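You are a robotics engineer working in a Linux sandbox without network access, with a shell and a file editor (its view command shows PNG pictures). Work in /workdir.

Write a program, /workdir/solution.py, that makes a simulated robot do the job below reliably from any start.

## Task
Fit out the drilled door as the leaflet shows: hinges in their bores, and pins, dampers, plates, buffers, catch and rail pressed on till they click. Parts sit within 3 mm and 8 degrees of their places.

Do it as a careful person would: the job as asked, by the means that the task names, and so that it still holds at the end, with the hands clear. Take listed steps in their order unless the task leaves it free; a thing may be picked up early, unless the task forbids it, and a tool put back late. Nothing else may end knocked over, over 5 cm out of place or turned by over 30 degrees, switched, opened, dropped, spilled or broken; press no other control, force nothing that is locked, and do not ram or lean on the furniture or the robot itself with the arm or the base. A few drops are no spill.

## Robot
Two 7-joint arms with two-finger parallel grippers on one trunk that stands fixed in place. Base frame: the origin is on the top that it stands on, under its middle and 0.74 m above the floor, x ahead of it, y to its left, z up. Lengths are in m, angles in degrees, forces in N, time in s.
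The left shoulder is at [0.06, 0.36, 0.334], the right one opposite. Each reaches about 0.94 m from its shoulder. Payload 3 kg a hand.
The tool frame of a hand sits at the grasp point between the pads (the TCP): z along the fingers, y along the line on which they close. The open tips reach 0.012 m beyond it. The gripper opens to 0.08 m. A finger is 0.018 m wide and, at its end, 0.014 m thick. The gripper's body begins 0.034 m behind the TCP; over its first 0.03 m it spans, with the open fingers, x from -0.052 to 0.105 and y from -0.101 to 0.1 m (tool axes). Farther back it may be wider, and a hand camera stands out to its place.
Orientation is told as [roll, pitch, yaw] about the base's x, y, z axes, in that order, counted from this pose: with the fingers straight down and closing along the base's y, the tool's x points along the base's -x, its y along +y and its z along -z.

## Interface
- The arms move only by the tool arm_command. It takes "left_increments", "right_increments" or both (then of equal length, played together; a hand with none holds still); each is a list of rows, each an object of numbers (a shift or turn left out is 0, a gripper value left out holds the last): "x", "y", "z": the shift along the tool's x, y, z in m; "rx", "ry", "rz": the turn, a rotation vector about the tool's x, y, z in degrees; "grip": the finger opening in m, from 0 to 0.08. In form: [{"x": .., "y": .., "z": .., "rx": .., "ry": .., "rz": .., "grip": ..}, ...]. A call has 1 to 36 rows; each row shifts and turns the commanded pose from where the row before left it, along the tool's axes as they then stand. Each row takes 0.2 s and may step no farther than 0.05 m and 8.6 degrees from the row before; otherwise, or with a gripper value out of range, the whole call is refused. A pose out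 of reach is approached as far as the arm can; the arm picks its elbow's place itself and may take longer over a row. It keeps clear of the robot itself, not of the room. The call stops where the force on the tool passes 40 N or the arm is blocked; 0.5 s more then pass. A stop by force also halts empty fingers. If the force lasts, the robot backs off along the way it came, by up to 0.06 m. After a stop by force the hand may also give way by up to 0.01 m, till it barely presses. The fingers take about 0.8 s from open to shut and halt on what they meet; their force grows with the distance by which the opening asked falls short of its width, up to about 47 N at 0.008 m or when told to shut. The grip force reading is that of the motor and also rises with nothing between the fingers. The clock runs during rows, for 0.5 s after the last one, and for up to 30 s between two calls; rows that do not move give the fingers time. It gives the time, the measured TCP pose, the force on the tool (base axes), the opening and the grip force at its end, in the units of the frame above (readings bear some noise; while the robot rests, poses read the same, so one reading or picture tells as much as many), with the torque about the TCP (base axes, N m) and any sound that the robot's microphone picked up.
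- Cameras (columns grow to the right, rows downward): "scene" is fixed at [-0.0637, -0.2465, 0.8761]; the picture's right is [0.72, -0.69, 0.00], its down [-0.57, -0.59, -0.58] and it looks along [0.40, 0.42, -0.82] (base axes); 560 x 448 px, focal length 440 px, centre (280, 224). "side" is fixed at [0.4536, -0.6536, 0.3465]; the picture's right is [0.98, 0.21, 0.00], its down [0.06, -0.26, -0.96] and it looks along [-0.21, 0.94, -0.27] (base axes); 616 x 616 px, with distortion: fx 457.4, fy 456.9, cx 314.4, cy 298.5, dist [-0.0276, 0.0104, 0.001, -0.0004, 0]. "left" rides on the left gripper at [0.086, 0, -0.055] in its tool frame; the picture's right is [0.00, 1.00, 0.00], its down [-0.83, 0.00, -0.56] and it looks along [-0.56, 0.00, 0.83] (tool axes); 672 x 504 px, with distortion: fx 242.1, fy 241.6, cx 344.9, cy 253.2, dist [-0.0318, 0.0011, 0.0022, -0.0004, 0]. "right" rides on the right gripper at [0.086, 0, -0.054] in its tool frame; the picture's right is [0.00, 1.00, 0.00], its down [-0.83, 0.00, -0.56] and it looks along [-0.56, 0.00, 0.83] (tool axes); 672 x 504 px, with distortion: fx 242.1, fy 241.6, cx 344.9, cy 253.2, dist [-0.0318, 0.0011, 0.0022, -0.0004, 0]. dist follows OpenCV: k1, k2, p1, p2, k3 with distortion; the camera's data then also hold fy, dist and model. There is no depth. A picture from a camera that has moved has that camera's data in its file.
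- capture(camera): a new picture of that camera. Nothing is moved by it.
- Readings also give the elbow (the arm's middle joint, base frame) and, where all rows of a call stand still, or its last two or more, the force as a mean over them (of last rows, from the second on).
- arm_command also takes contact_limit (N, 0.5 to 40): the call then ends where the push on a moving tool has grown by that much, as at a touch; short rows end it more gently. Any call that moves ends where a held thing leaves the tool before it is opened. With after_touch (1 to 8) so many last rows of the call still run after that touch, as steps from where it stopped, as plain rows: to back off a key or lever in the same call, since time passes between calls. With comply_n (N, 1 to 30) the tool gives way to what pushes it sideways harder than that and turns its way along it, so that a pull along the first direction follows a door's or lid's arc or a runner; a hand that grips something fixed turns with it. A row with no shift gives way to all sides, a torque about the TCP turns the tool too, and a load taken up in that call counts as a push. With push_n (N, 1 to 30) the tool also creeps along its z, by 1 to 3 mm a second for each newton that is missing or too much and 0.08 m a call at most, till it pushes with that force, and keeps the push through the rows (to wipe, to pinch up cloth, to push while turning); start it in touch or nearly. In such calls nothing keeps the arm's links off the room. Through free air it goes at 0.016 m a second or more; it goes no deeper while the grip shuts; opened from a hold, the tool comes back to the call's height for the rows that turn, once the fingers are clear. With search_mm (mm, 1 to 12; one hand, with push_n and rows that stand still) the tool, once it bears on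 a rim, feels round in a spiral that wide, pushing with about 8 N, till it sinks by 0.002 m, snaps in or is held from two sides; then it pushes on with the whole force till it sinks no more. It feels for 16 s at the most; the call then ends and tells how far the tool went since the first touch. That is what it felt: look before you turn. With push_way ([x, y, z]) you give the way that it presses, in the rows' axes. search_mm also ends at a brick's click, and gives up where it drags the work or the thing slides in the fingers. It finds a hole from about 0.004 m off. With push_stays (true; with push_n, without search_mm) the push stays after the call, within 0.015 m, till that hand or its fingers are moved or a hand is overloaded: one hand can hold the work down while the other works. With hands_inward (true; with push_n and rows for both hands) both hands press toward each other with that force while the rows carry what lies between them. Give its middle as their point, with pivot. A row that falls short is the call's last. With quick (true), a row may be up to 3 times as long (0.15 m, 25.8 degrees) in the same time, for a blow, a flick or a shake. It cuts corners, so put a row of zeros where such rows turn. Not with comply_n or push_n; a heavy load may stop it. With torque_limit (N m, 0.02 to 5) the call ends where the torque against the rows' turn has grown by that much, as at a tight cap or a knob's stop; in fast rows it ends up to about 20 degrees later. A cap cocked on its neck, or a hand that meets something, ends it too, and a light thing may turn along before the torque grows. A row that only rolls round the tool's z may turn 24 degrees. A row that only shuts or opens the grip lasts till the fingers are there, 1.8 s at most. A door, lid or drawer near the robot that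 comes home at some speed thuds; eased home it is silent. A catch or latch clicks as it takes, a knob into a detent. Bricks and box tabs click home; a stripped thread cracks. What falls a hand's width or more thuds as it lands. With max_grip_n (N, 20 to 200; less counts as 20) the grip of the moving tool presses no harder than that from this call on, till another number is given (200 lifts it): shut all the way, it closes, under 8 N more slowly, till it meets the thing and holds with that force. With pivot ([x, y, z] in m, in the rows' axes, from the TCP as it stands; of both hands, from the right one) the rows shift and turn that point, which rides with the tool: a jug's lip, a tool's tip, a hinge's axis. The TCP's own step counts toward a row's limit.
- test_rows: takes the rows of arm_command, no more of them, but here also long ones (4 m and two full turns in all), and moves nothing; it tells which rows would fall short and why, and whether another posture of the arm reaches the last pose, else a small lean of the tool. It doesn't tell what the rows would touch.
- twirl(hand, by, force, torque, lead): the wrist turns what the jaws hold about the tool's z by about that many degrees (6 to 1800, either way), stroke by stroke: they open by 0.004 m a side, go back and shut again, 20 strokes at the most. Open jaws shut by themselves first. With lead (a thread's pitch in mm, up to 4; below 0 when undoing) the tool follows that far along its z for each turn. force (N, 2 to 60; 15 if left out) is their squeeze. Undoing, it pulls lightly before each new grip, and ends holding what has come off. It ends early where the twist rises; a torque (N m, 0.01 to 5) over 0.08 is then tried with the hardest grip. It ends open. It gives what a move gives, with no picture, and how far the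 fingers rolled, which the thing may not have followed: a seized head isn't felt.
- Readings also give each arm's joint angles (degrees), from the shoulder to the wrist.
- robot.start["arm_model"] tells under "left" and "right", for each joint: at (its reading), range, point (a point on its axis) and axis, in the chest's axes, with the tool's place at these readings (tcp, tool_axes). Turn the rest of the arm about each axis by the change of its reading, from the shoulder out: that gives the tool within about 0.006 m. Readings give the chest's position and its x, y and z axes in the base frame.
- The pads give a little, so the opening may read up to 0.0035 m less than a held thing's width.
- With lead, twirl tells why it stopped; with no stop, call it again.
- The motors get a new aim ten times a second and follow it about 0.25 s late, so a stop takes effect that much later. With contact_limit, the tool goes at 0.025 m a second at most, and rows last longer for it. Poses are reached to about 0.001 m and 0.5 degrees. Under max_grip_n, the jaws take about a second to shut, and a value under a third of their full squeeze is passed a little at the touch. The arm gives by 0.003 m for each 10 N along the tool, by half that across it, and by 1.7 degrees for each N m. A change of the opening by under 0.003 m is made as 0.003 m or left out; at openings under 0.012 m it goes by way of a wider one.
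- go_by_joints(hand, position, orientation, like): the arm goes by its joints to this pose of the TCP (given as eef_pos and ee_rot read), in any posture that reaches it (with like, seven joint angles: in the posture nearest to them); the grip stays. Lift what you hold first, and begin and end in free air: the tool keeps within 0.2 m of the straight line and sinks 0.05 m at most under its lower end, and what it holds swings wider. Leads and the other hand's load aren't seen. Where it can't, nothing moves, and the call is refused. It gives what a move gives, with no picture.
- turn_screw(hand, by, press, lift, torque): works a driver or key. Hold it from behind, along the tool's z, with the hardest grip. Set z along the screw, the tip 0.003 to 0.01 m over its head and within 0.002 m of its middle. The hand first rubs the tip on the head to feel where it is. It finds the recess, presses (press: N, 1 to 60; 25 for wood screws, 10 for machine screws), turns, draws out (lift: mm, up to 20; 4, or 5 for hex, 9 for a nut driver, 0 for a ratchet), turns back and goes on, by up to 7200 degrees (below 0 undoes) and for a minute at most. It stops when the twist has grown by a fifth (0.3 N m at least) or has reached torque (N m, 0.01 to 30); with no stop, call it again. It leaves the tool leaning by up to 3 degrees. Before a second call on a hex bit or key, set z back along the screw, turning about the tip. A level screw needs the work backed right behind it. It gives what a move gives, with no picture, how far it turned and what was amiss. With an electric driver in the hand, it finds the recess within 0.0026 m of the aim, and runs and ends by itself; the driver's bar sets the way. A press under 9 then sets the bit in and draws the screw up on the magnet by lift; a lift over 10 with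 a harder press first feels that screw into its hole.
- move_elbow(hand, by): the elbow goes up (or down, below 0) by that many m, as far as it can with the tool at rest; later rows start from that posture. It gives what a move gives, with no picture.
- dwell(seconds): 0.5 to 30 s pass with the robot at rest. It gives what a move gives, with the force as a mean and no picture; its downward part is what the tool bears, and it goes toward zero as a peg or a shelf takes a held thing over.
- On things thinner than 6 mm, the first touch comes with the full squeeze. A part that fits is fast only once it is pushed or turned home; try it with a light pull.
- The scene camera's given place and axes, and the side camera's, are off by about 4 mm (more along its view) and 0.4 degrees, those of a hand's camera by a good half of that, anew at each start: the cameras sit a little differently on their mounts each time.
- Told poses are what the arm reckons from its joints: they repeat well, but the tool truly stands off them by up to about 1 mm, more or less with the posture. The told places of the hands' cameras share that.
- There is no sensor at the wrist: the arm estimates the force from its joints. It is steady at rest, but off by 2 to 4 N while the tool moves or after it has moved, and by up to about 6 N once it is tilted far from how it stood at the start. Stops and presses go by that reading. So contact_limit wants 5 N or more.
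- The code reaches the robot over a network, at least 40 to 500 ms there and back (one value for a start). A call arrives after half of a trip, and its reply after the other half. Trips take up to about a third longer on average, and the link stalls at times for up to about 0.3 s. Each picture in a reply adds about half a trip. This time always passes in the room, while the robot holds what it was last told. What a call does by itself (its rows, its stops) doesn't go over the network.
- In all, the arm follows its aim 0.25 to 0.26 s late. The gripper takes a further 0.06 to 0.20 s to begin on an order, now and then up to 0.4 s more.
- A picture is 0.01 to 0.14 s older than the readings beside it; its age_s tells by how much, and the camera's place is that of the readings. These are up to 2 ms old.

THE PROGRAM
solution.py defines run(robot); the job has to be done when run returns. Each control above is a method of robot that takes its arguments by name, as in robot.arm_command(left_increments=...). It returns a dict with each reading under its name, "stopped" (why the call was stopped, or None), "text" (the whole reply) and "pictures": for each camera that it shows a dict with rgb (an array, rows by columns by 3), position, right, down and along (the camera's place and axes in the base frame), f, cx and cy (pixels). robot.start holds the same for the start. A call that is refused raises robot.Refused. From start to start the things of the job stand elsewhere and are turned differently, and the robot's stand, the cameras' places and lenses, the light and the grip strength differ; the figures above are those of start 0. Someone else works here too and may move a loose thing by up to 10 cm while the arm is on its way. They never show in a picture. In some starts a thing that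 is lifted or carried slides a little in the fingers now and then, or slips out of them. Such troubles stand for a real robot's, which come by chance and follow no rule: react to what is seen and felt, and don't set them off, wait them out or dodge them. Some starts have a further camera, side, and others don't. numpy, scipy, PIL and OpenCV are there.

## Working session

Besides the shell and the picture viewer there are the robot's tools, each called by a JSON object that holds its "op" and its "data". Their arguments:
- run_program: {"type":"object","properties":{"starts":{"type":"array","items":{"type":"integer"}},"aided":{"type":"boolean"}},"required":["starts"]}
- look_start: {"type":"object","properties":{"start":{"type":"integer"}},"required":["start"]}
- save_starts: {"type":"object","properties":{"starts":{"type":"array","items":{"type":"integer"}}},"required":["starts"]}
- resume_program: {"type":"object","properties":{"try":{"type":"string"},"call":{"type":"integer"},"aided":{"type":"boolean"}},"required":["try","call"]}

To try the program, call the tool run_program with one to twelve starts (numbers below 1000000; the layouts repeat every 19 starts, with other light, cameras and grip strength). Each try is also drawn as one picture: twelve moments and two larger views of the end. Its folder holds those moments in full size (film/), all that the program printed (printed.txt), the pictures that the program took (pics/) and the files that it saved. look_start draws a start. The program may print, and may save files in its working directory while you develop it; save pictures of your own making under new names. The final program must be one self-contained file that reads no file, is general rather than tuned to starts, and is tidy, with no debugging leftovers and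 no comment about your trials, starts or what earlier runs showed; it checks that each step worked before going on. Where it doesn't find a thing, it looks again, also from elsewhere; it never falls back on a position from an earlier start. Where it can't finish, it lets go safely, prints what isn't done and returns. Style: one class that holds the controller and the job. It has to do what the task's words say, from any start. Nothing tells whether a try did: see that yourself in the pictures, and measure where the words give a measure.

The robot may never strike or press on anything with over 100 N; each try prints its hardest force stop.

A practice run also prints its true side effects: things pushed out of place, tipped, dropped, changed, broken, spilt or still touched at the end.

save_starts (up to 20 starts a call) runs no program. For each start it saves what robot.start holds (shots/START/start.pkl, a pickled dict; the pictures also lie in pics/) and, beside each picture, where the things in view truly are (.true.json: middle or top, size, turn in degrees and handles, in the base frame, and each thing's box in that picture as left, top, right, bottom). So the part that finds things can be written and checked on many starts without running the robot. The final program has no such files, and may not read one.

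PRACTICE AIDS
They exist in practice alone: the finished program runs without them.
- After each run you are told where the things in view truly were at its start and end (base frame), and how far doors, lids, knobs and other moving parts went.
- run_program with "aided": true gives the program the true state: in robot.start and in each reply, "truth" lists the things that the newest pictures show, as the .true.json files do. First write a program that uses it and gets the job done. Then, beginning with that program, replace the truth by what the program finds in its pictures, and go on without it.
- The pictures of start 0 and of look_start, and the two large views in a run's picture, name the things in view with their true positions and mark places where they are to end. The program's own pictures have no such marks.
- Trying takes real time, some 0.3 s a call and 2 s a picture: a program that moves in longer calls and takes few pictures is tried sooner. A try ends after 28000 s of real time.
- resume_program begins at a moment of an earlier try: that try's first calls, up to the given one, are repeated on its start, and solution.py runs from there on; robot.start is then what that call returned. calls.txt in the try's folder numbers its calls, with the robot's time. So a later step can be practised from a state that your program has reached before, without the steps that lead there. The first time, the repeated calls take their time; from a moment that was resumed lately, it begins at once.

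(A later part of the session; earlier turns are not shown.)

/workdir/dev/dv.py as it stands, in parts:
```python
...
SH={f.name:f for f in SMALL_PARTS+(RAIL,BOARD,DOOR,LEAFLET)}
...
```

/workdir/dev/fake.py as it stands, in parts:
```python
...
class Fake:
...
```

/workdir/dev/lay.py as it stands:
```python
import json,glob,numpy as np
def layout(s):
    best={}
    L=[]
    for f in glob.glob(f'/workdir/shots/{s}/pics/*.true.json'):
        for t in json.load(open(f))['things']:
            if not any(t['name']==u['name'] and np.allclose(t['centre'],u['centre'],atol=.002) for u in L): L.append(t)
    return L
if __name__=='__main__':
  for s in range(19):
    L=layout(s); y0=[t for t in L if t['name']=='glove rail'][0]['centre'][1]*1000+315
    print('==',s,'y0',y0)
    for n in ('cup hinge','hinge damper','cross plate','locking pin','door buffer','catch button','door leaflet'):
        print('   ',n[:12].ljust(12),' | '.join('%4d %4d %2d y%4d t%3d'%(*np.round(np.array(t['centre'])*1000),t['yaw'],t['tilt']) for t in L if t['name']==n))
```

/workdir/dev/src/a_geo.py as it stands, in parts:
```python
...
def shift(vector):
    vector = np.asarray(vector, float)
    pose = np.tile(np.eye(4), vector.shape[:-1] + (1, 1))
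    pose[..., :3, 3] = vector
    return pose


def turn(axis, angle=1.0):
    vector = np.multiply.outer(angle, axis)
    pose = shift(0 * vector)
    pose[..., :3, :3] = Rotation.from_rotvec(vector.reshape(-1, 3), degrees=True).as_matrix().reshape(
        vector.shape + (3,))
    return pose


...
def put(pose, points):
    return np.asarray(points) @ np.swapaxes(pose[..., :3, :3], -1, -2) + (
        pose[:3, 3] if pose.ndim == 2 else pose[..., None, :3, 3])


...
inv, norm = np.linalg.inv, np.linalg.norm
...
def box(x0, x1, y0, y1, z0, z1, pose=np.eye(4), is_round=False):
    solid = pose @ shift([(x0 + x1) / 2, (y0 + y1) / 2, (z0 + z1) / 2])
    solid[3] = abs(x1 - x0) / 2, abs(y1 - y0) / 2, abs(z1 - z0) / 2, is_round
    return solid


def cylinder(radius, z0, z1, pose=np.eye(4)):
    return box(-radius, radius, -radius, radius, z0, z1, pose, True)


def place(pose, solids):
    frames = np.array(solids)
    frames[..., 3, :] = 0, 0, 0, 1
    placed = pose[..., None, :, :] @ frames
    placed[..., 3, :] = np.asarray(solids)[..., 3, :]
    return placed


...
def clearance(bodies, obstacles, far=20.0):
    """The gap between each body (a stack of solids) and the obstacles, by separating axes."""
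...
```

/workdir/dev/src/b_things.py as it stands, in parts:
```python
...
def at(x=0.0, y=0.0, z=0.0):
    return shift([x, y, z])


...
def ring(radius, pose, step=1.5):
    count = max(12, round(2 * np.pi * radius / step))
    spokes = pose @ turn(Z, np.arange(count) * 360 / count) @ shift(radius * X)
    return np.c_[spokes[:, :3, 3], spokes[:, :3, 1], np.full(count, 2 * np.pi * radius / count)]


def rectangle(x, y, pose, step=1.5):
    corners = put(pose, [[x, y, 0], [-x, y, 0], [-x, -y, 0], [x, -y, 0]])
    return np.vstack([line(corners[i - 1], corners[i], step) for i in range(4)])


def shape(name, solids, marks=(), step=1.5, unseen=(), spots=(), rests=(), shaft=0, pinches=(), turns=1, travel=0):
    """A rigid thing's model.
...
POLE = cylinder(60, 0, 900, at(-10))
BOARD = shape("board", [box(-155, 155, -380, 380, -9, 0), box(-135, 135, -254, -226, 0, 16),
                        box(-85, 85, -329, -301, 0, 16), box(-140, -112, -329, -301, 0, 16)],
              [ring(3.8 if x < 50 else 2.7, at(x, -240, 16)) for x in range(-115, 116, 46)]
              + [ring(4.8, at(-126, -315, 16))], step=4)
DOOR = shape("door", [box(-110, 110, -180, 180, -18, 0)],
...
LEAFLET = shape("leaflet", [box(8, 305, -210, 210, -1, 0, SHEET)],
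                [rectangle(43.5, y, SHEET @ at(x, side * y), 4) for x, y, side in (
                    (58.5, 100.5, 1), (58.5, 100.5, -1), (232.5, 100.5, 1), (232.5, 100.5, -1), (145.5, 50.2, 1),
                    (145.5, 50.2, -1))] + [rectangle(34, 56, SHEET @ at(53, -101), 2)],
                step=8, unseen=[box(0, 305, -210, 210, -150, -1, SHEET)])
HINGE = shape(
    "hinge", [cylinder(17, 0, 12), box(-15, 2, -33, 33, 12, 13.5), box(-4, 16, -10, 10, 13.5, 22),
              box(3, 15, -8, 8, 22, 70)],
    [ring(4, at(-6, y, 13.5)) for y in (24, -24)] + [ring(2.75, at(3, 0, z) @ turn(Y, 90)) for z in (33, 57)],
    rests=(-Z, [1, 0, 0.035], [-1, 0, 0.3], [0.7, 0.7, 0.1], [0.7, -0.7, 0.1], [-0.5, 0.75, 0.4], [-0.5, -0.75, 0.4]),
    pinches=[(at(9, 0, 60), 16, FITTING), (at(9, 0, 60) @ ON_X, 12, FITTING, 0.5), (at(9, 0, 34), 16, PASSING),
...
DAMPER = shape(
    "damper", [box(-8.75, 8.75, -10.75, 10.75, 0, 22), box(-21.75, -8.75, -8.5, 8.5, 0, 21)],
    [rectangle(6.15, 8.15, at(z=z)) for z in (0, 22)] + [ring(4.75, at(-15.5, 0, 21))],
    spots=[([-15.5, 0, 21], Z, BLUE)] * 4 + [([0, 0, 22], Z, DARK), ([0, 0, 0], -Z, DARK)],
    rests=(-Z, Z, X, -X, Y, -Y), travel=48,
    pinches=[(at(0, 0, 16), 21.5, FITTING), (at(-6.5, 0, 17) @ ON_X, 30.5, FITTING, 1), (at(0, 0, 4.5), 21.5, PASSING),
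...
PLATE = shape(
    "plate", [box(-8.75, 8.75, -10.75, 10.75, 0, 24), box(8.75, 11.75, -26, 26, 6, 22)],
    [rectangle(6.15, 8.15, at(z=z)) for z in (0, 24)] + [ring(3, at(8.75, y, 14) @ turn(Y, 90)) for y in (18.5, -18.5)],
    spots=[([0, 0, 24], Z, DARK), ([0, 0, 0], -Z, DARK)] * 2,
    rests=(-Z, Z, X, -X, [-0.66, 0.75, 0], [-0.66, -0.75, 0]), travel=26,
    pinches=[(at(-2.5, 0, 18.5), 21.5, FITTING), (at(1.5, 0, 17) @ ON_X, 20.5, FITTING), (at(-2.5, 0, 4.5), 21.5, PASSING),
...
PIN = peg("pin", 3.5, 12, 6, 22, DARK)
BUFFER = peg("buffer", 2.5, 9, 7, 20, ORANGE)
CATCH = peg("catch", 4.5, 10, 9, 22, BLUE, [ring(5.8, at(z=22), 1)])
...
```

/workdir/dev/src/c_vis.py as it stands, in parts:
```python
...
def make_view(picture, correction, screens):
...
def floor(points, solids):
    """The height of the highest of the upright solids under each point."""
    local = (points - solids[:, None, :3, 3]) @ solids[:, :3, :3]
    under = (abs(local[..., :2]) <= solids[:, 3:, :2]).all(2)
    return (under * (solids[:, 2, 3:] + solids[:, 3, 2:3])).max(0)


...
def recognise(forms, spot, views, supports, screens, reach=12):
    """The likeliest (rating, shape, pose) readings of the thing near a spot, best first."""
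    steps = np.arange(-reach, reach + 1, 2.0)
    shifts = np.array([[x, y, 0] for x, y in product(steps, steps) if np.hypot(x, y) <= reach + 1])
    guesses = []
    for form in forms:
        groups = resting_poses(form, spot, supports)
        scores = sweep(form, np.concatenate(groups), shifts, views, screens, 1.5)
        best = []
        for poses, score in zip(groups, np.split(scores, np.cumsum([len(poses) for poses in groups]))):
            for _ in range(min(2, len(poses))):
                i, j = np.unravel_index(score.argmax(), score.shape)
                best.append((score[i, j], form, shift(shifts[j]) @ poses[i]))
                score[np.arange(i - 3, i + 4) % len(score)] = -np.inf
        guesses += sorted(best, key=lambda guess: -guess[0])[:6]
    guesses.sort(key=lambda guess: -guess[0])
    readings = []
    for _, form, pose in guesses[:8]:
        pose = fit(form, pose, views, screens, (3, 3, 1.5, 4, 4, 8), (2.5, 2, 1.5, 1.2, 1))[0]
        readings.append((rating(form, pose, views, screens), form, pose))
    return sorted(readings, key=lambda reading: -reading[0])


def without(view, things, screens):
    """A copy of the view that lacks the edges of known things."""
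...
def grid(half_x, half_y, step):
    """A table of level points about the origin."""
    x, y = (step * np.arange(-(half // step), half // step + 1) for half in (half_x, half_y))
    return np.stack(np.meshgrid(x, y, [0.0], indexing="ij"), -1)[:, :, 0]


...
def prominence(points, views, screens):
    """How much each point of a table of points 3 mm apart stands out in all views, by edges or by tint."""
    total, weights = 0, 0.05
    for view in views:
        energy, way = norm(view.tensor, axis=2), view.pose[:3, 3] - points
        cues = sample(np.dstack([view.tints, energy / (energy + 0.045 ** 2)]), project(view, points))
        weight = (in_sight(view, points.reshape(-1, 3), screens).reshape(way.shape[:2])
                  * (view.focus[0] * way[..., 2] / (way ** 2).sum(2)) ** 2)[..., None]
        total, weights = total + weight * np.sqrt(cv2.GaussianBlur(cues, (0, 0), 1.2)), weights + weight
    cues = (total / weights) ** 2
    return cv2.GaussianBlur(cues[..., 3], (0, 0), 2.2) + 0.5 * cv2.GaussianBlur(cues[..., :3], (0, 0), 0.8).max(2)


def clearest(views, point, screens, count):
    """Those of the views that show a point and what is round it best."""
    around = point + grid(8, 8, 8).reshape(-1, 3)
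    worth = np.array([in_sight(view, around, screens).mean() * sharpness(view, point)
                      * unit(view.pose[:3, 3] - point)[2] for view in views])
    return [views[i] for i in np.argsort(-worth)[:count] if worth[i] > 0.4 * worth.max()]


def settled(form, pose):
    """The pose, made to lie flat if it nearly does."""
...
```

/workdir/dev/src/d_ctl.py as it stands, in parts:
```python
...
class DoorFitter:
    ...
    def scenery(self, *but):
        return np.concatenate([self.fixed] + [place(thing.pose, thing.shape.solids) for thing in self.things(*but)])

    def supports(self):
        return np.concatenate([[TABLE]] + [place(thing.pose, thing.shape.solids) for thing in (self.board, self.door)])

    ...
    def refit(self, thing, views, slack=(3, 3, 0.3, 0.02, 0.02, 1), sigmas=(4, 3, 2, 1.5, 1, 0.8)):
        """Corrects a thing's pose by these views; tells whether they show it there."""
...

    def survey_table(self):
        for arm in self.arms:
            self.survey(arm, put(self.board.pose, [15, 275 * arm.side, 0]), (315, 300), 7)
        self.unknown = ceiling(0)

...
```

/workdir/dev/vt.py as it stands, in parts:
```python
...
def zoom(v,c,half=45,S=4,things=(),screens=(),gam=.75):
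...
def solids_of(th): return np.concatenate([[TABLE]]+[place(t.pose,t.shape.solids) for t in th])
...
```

View /workdir/runs/009_start17/film.png

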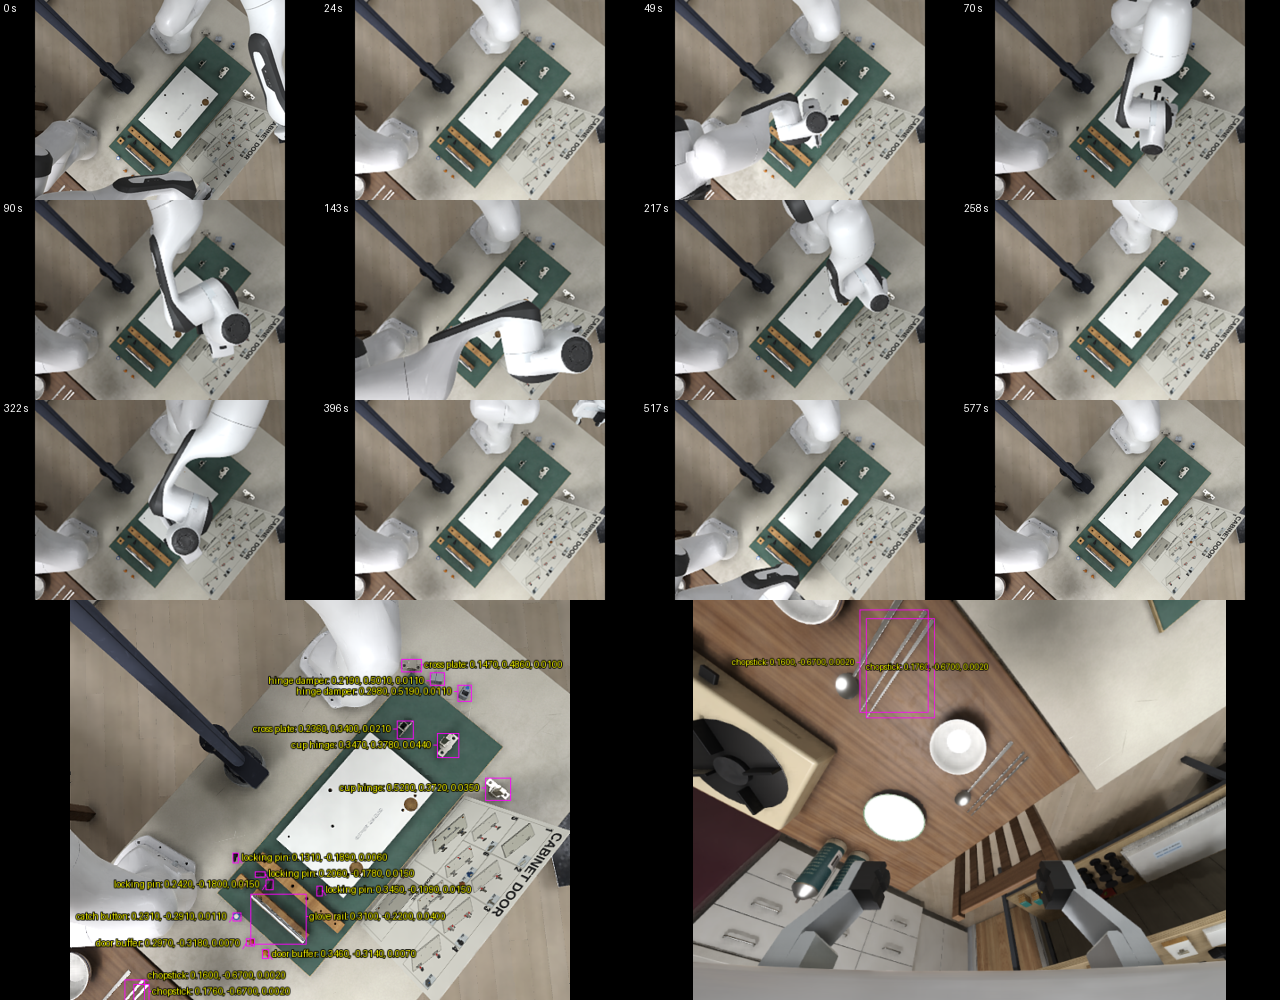

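```bash
cd /workdir/runs; cat 008*/log.txt 009*/log.txt | grep -o "dq [0-9]*" | awk '{print $2}' | sort -n | uniq -c | tr '\n' ';'; echo; grep -h -B3 "dq \(1[2-9]\|[2-9][0-9]\|1[0-9][0-9]\) " 009*/log.txt | grep "^#" | cut -c1-190 | head -24; grep -h -B3 REFUSED 009_start3/log.txt 009_start11/log.txt | grep "^#" | sed 's/\(\.[0-9][0-9][0-9]\)[0-9]*/\1/g' | cut -c1-300
```

```text
     55 0;    142 1;     76 2;     64 3;     40 4;     20 5;      8 6;      4 7;      2 8;      3 9;      1 10;      1 11;      1 12;      1 16;      1 17;      2 18;      1 64;
#85 t216 w461 L J err [0.4 0.3 0.1] dq 1 -> [496.5 548.6 144.1] [11.  29.6 52.2] F [-1.2  0.6  0.5] gap 80.1 q [-25, 21, 1, 117, 3, 73, 23] head pan, tilt: [22.2, 64.5]
#87 t221 w466 L J err [-0.2  0.2  0.2] dq 12 -> [319.2 673.5 184.6] [-12.6 -22.8 -69.5] F [ 1.5  1.  -1. ] gap 80.1 q [-79, 3, 24, 137, 11, 64, -134] head pan, tilt: [22.2, 64.5]
#135 t365 w644 L [0 0 0] x1 [80.0]  -> [296.5 618.9  52.8] [-10.2  18.5  36. ] F [4.5 2.4 0.2] gap 80.0 q [-71, 14, 20, 150, 1, 37, -14] 
#136 t376 w664 L J err [-0.7 -0.5 -0.1] dq 3 -> [476.5 107.4 392.5] [  0.1   0.  -70.5] F [2.  1.4 0.2] gap 80.0 q [-45, -35, 64, 122, 32, 77, -64] 
#137 t378 w666 L J err [ 267.9 -300.7  148.5] dq 64 -> [584.2 211.6 281.4] [ -3.2 -34.6 -46.2] F [-1.7  0.3  4.4] gap 79.8 q [-64, -17, 76, 137, 70, 39, -86] stops so far: 1, the hardest at 
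#18 t43 w53 L J err [-0.3 -0.2 -0.2] dq 1 -> [329.7 639.8 379.8] [-0.2 -0.2 45.1] F [-0.3 -0.6 -0.5] gap 80.0 q [-45, -30, -1, 141, 0, 69, -1] 
#19 t48 w57 R J err [ 0.1  0.1 -0.5] dq 16 -> [308.7 -24.7 131.5] [   0.2    0.  -132.3] F [-0.5  1.6 -0.9] gap 80.0 q [57, 1, -4, 153, 0, 26, -174] 
#21 t51 w61 R J err [ 0.1  0.4 -0.1] dq 17 -> [308.7 -24.4 131.9] [  0.2   0.  142.7] F [-1.2  0.5  0.5] gap 80.0 q [56, 1, -3, 153, 0, 26, -89] 
#23 t55 w64 R J err [ 0.4 -0.  -0.4] dq 18 -> [309.  -24.8 131.6] [ 0.2 -0.1 53. ] F [-2.2  1.1 -2.6] gap 80.0 q [56, 1, -2, 153, 0, 26, 0] 
#25 t58 w68 R J err [ 0.4  0.4 -0.5] dq 18 -> [309.  -24.4 131.5] [  0.1  -0.3 -32. ] F [-0.1 -0.8 -0.8] gap 80.0 q [55, 1, -2, 153, -1, 26, 86] 
#176 t455 w780 R J err [-0.5 -0.  -0.2] dq 5 -> [ 277.7 -553.8  125.5] [-12.3  41.7 -89.7] F [-1.1 -0.3 -1.2] gap 80.0 q [-99, 7, 48, 148, 10, 68, 28] 
#177 t457 w782 R J err [-0.3  0.3  0.1] dq 0 -> [ 404.8 -192.8  146.7] [ 0.1  0.  26.1] F [-0.6 -0.5 -0.9] gap 80.0 q [-80, 30, 97, 156, -50, 40, 35] 
#178 go_by_joints REFUSED it found no way there; nothing moved {'hand': 'right', 'position': [0.293, -0.338, 0.092], 'orientation': [-10.404, 12.412, -11.165], 'like': [-109.099, 33.705, 100.098, 170.861, -58.253, 51.209, 59.0]}
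#199 t497 w895 R J err [-0.5  0.1  0. ] dq 1 -> [ 329.5 -639.9  380. ] [  0.   0. -45.] F [ 0.9 -1.2  0.9] gap 80.1 q [-45, -30, -1, 141, -1, 69, -1] head pan, tilt: [22.2, 64.5]
#200 go_by_joints REFUSED it found no way there; nothing moved {'hand': 'left', 'position': [0.145, -0.178, 0.120], 'orientation': [-19.415, 7.839, -116.994], 'like': [56.454, 28.207, 22.826, 113.401, -0.221, 58.520, -37.0]}
#222 t546 w955 L J err [ 0.3 -0.4 -0.5] dq 2 -> [ 123.5 -175.   144.2] [ -9.   17.8 -38.9] F [-0.4  0.1  0.6] gap 80.1 q [57, 20, 22, 124, 15, 47, 30] head pan, tilt: [22.2, 64.5]
#224 go_by_joints REFUSED it found no way there; nothing moved {'hand': 'left', 'position': [0.184, -0.167, 0.197], 'orientation': [-2.142, -8.637, 136.593], 'like': [53.333, 14.242, 23.336, 120.897, -3.318, 54.465, -145.0]}
#225 go_by_joints REFUSED it found no way there; nothing moved {'hand': 'left', 'position': [0.136, -0.177, 0.181], 'orientation': [-9.016, 17.845, -38.961], 'like': [58.198, 16.004, 19.620, 121.734, 16.215, 52.600, 29.0]}
#226 go_by_joints REFUSED it found no way there; nothing moved {'hand': 'left', 'position': [0.214, -0.218, 0.226], 'orientation': [4.533, 5.464, 6.734], 'like': [74.758, 17.967, -0.981, 109.620, 5.819, 57.935, 77.0]}
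```

```bash
cd /workdir/dev; cat > vt2.py <<'E'
from dv import *
from vt import overlay,zoom,rect,grid as mont,desc,solids_of
from lay import layout
import glob
def load(run,sel=None):
    R=glob.glob(f'/workdir/runs/{run}*')[0]; D=[]
    for f in sorted(glob.glob(R+'/v*.pkl')):
        n=int(f.split('/v')[-1][:-4])
        if isinstance(sel,(list,range,tuple)) and n not in sel: continue
        d=pickle.load(open(f,'rb')); d['n']=n
        if callable(sel) and not sel(d): continue
        D.append(d)
    return D
def view(d):
    v=make_view(d['pic'],d['corr'],d['screens']); v.n=d['n']; return v
def things(d): return [Record(shape=SH[n],pose=p) for n,p in d['things']]
def nominal(n):
    T=layout(n%19); y0=[t for t in T if t['name']=='glove rail'][0]['centre'][1]*1000+315
    lf=[t for t in T if t['name']=='door leaflet'][0]
    return y0,[Record(shape=BOARD,pose=at(310,y0,9)),Record(shape=DOOR,pose=at(290,y0,27)),Record(shape=LEAFLET,pose=at(lf['centre'][0]*1000,lf['centre'][1]*1000)@turn(Z,lf['yaw']+90)@at(-100)),Record(shape=RAIL,pose=at(310,y0-315,14)@turn(Z,90))]
E
cat > t4.py <<'E'
from vt2 import *
# residual offsets of board edges, by edge line
for run,n in (('009_start11',11),('009_start3',3)):
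    y0,W=nominal(n); scr=solids_of(W)
    V=[view(d) for d in load(run,lambda d:d['arm']=='right' and d['n']>10)][:22]
    T=fit(DOOR,W[1].pose,V,scr,(3,3,.3,.02,.02,1))[0]; P=T@inv(W[1].pose)@W[0].pose
    ims=[]
    for (x,y) in ((-155,-380),(155,-380),(135,-240),(-126,-315),(85,-315),(-135,-240)):
        c=put(P,[x,y,5]); 
        for v in clearest(V,c+[0,0,14],scr,1): ims.append(zoom(v,c,32,4,[(BOARD,P),(RAIL,T@inv(W[1].pose)@W[3].pose)],scr))
    if n==11: A=ims
mont(A+ims,6)
E
python t4.py
```

```text
(no output)
```

View /workdir/pics/a.png

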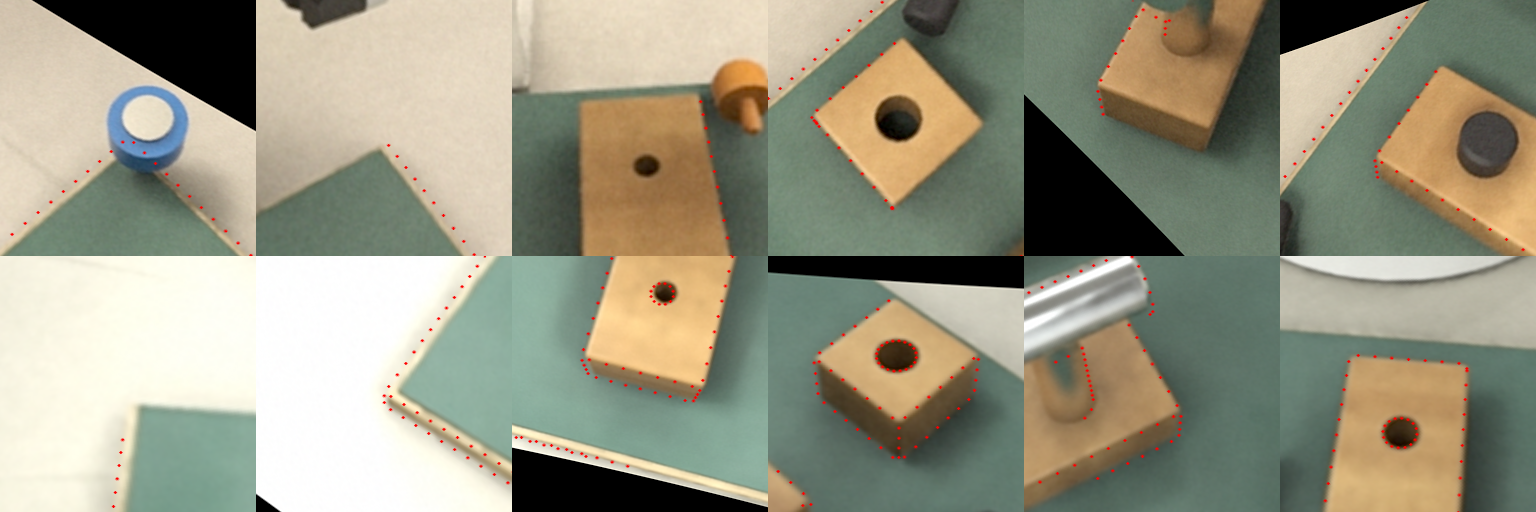

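```bash
cd /workdir/dev; python - <<'E'
s=open('src/b_things.py').read()
s=s.replace('''BOARD = shape("board", [box(-155, 155, -380, 380, -9, 0), box(-135, 135, -254, -226, 0, 16),
                        box(-85, 85, -329, -301, 0, 16), box(-140, -112, -329, -301, 0, 16)],
              [ring(3.8 if x < 50 else 2.7, at(x, -240, 16)) for x in range(-115, 116, 46)]
              + [ring(4.8, at(-126, -315, 16))], step=4)''','''BOARD = shape("board", [box(-135, 135, -254, -226, 0, 16), box(-85, 85, -329, -301, 0, 16),
                        box(-140, -112, -329, -301, 0, 16)],
              [ring(3.8 if x < 50 else 2.7, at(x, -240, 16)) for x in range(-115, 116, 46)]
              + [ring(4.8, at(-126, -315, 16)), rectangle(153, 378, at(), 4), rectangle(155, 380, at(z=-9), 4)],
              step=4, unseen=[box(-155, 155, -380, 380, -9, 0)])''')
open('src/b_things.py','w').write(s)
s=open('src/c_vis.py').read()
s=s.replace('''    """How much each point of a table of points 3 mm apart stands out in all views, by edges or by tint."""''','''    """How much each point of a table of points 3 mm apart stands out in all views, by each tint and by edges."""''')
s=s.replace('''    return cv2.GaussianBlur(cues[..., 3], (0, 0), 2.2) + 0.5 * cv2.GaussianBlur(cues[..., :3], (0, 0), 0.8).max(2)
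''','''    return np.dstack([cv2.GaussianBlur(cues[..., :3], (0, 0), 0.8), cv2.GaussianBlur(cues[..., 3], (0, 0), 3.5)])
''')
s+='''

def discover(points, ground, views, supports, screens):
    """The (rating, shape, pose) of the small parts that the views show on the given ground."""
    readings = []
    kinds = ([PIN], [BUFFER], [CATCH], [HINGE, DAMPER, PLATE])
    for forms, score, least in zip(kinds, np.moveaxis(prominence(points, views, screens), 2, 0), (0.3, 0.3, 0.15, 0.22)):
        score = score * ground
        peaks = (score == cv2.dilate(score, np.ones((7, 7)))) & (score > least)
        for spot, peak in zip(points[peaks], score[peaks]):
            best = clearest(views, spot, screens, 4)
            found = recognise(forms, spot, best, supports, screens, 0.3 * forms[0].radius + 4)[:1] if best else []
            LOG.append((spot, peak, found and (found[0][0], found[0][1].name)))
            readings += found
    parts = []
    for rated, form, pose in sorted(readings, key=lambda reading: -reading[0]):
        if rated > 0.7 * form.radius and all(clearance(place(pose, form.solids), place(other[2], other[1].solids)) > -0.5
                                             for other in parts):
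            parts.append((rated, form, settled(form, pose)))
    return parts
LOG=[]
'''
s=s.replace('''    steps = np.arange(-reach, reach + 1, 2.0)
    shifts = np.array([[x, y, 0] for x, y in product(steps, steps) if np.hypot(x, y) <= reach + 1])
''','''    shifts = grid(reach, reach, 2).reshape(-1, 3)
    shifts = shifts[norm(shifts, axis=1) <= reach + 1]
''')
open('src/c_vis.py','w').write(s)
E
cat > st.py <<'E'
"""offline survey test: st.py run start"""
from vt2 import *
import c_vis
run,n=sys.argv[1],int(sys.argv[2]); y0,W=nominal(n); L=[t for t in layout(n%19) if t['name'] in NAMES and t['name']!='glove rail']
from fake import Fake
c=Fake(n%19).c
for arm in c.arms:
    t0=time.time()
    V=[view(d) for d in load(run,lambda d:d['arm']==arm.name and 'survey_table' in d['tag'])][:7]
    c.board,c.door,c.leaflet=W[:3]; c.parts=[Record(**vars(W[3]),seat=None)]; c.log=lambda *a,**k:0
    for th in W[:3]: c.refit(th,V,(3,3,.001,.001,.001,1))
    c.refit(c.parts[0],V,(3,1,1,.1,.1,1))
    points=grid(315,300,3)+put(c.board.pose,[15,275*arm.side,0]); points[...,2]=floor(points.reshape(-1,3),c.supports()).reshape(points.shape[:2])+7
    ground=clearance(place(shift(points),[cylinder(1,0,1)]),[*c.fixed[1:],*place(c.leaflet.pose,LEAFLET.solids)],15.)>10
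    scr=c.scenery(); V=[without(v,c.things(),scr) for v in V]; c_vis.LOG.clear()
    P=discover(points,ground,V,c.supports(),scr)
    print(arm.name,'board',c.board.pose[:3,3]-c.door.pose[:3,3],len(c_vis.LOG),'cands %.0fs'%(time.time()-t0), 'rejected:',' '.join('%.2f/%s%.0f'%(p,f[1][:3],f[0]) for s,p,f in c_vis.LOG if f and not any(f[0]==q[0] for q in P)))
    out=[]
    for r,f,T in P:
        m=[t for t in L if NAMES[t['name']] is f and norm(np.array(t['centre'])*1000-put(T,f.middle))<6]
        pk=[p for s,p,g in c_vis.LOG if g and g[0]==r][0]
        out.append('%s %.0f(%.2f)'%(f.name,r,pk)+('' if m else ' FALSE%s'%put(T,f.middle))); L=[t for t in L if not(m and t is m[0])]
    print('   ',', '.join(out))
print('MISSED',[(t['name'],t['centre']) for t in L])
E
(python st.py 009_start11 11 & python st.py 009_start17 17 > /tmp/o; wait; cat /tmp/o; python st.py 009_start3 3)
```

```text
left board [ 20.3   0.5 -18. ] 12 cands 25s rejected: 0.57/pin1 0.38/pin2 0.39/pin34 0.34/buf-1 0.23/hin-5
    hinge 129(0.49), hinge 109(0.43), plate 94(0.42), damper 83(0.46), plate 65(0.51), damper 62(0.34), hinge 37(0.24) FALSE[ 85.9 432.6  31.9]
right board [ 20.2  -0.1 -18. ] 17 cands 45s rejected: 0.32/buf-3 0.37/buf-14 0.23/dam-12 0.33/dam-2 0.31/pla-1 0.24/dam-17 0.35/dam-39 0.32/pla-17 0.24/pla-8 0.34/dam-20
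    catch 47(0.52), buffer 41(0.69), pin 30(0.78), pin 22(0.67), pin 21(0.51), buffer 16(0.74), pin 15(0.30)
MISSED []
left board [ 19.7  -0.3 -18. ] 14 cands 22s rejected: 0.53/pin20 0.73/pin18 0.32/pin-6 0.31/pin-6 0.25/dam-2 0.22/pla-22
    hinge 104(0.52), hinge 89(0.58), damper 89(0.34), damper 77(0.45), plate 56(0.38), damper 56(0.51) FALSE[235.7 339.   26.4], pin 30(0.68) FALSE[231.6 506.7   5.8], pin 8(0.59) FALSE[221.8 475.9   4.1]
right board [ 20.1  -0.  -18. ] 19 cands 45s rejected: 0.35/buf-8 0.36/buf-19 0.34/buf-17 0.24/dam-12 0.44/pla-15 0.38/dam-31 0.37/dam-13 0.39/pla-17 0.39/dam-46 0.40/dam-32 0.34/dam-20 0.23/dam-30
    catch 40(0.60), pin 36(0.71), pin 36(0.75), pin 30(0.58), buffer 28(0.63), buffer 28(0.60), pin 26(0.64)
MISSED [('cross plate', [0.236, 0.34, 0.021])]
left board [ 20.1  -0.3 -18. ] 7 cands 19s rejected: 0.46/hin139
    hinge 139(0.43), hinge 120(0.45), damper 88(0.47), damper 82(0.47), plate 64(0.48), plate 51(0.42)
right board [ 20.    0.2 -18. ] 15 cands 40s rejected: 0.27/dam-16 0.39/pla-19 0.37/dam-49 0.33/pla-14 0.27/pla-13 0.37/pla-24 0.36/pla-31 0.34/dam-38
    buffer 42(0.62), catch 39(0.54), pin 29(0.66), pin 27(0.36), pin 25(0.58), buffer 24(0.65), pin 22(0.60)
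MISSED []
```

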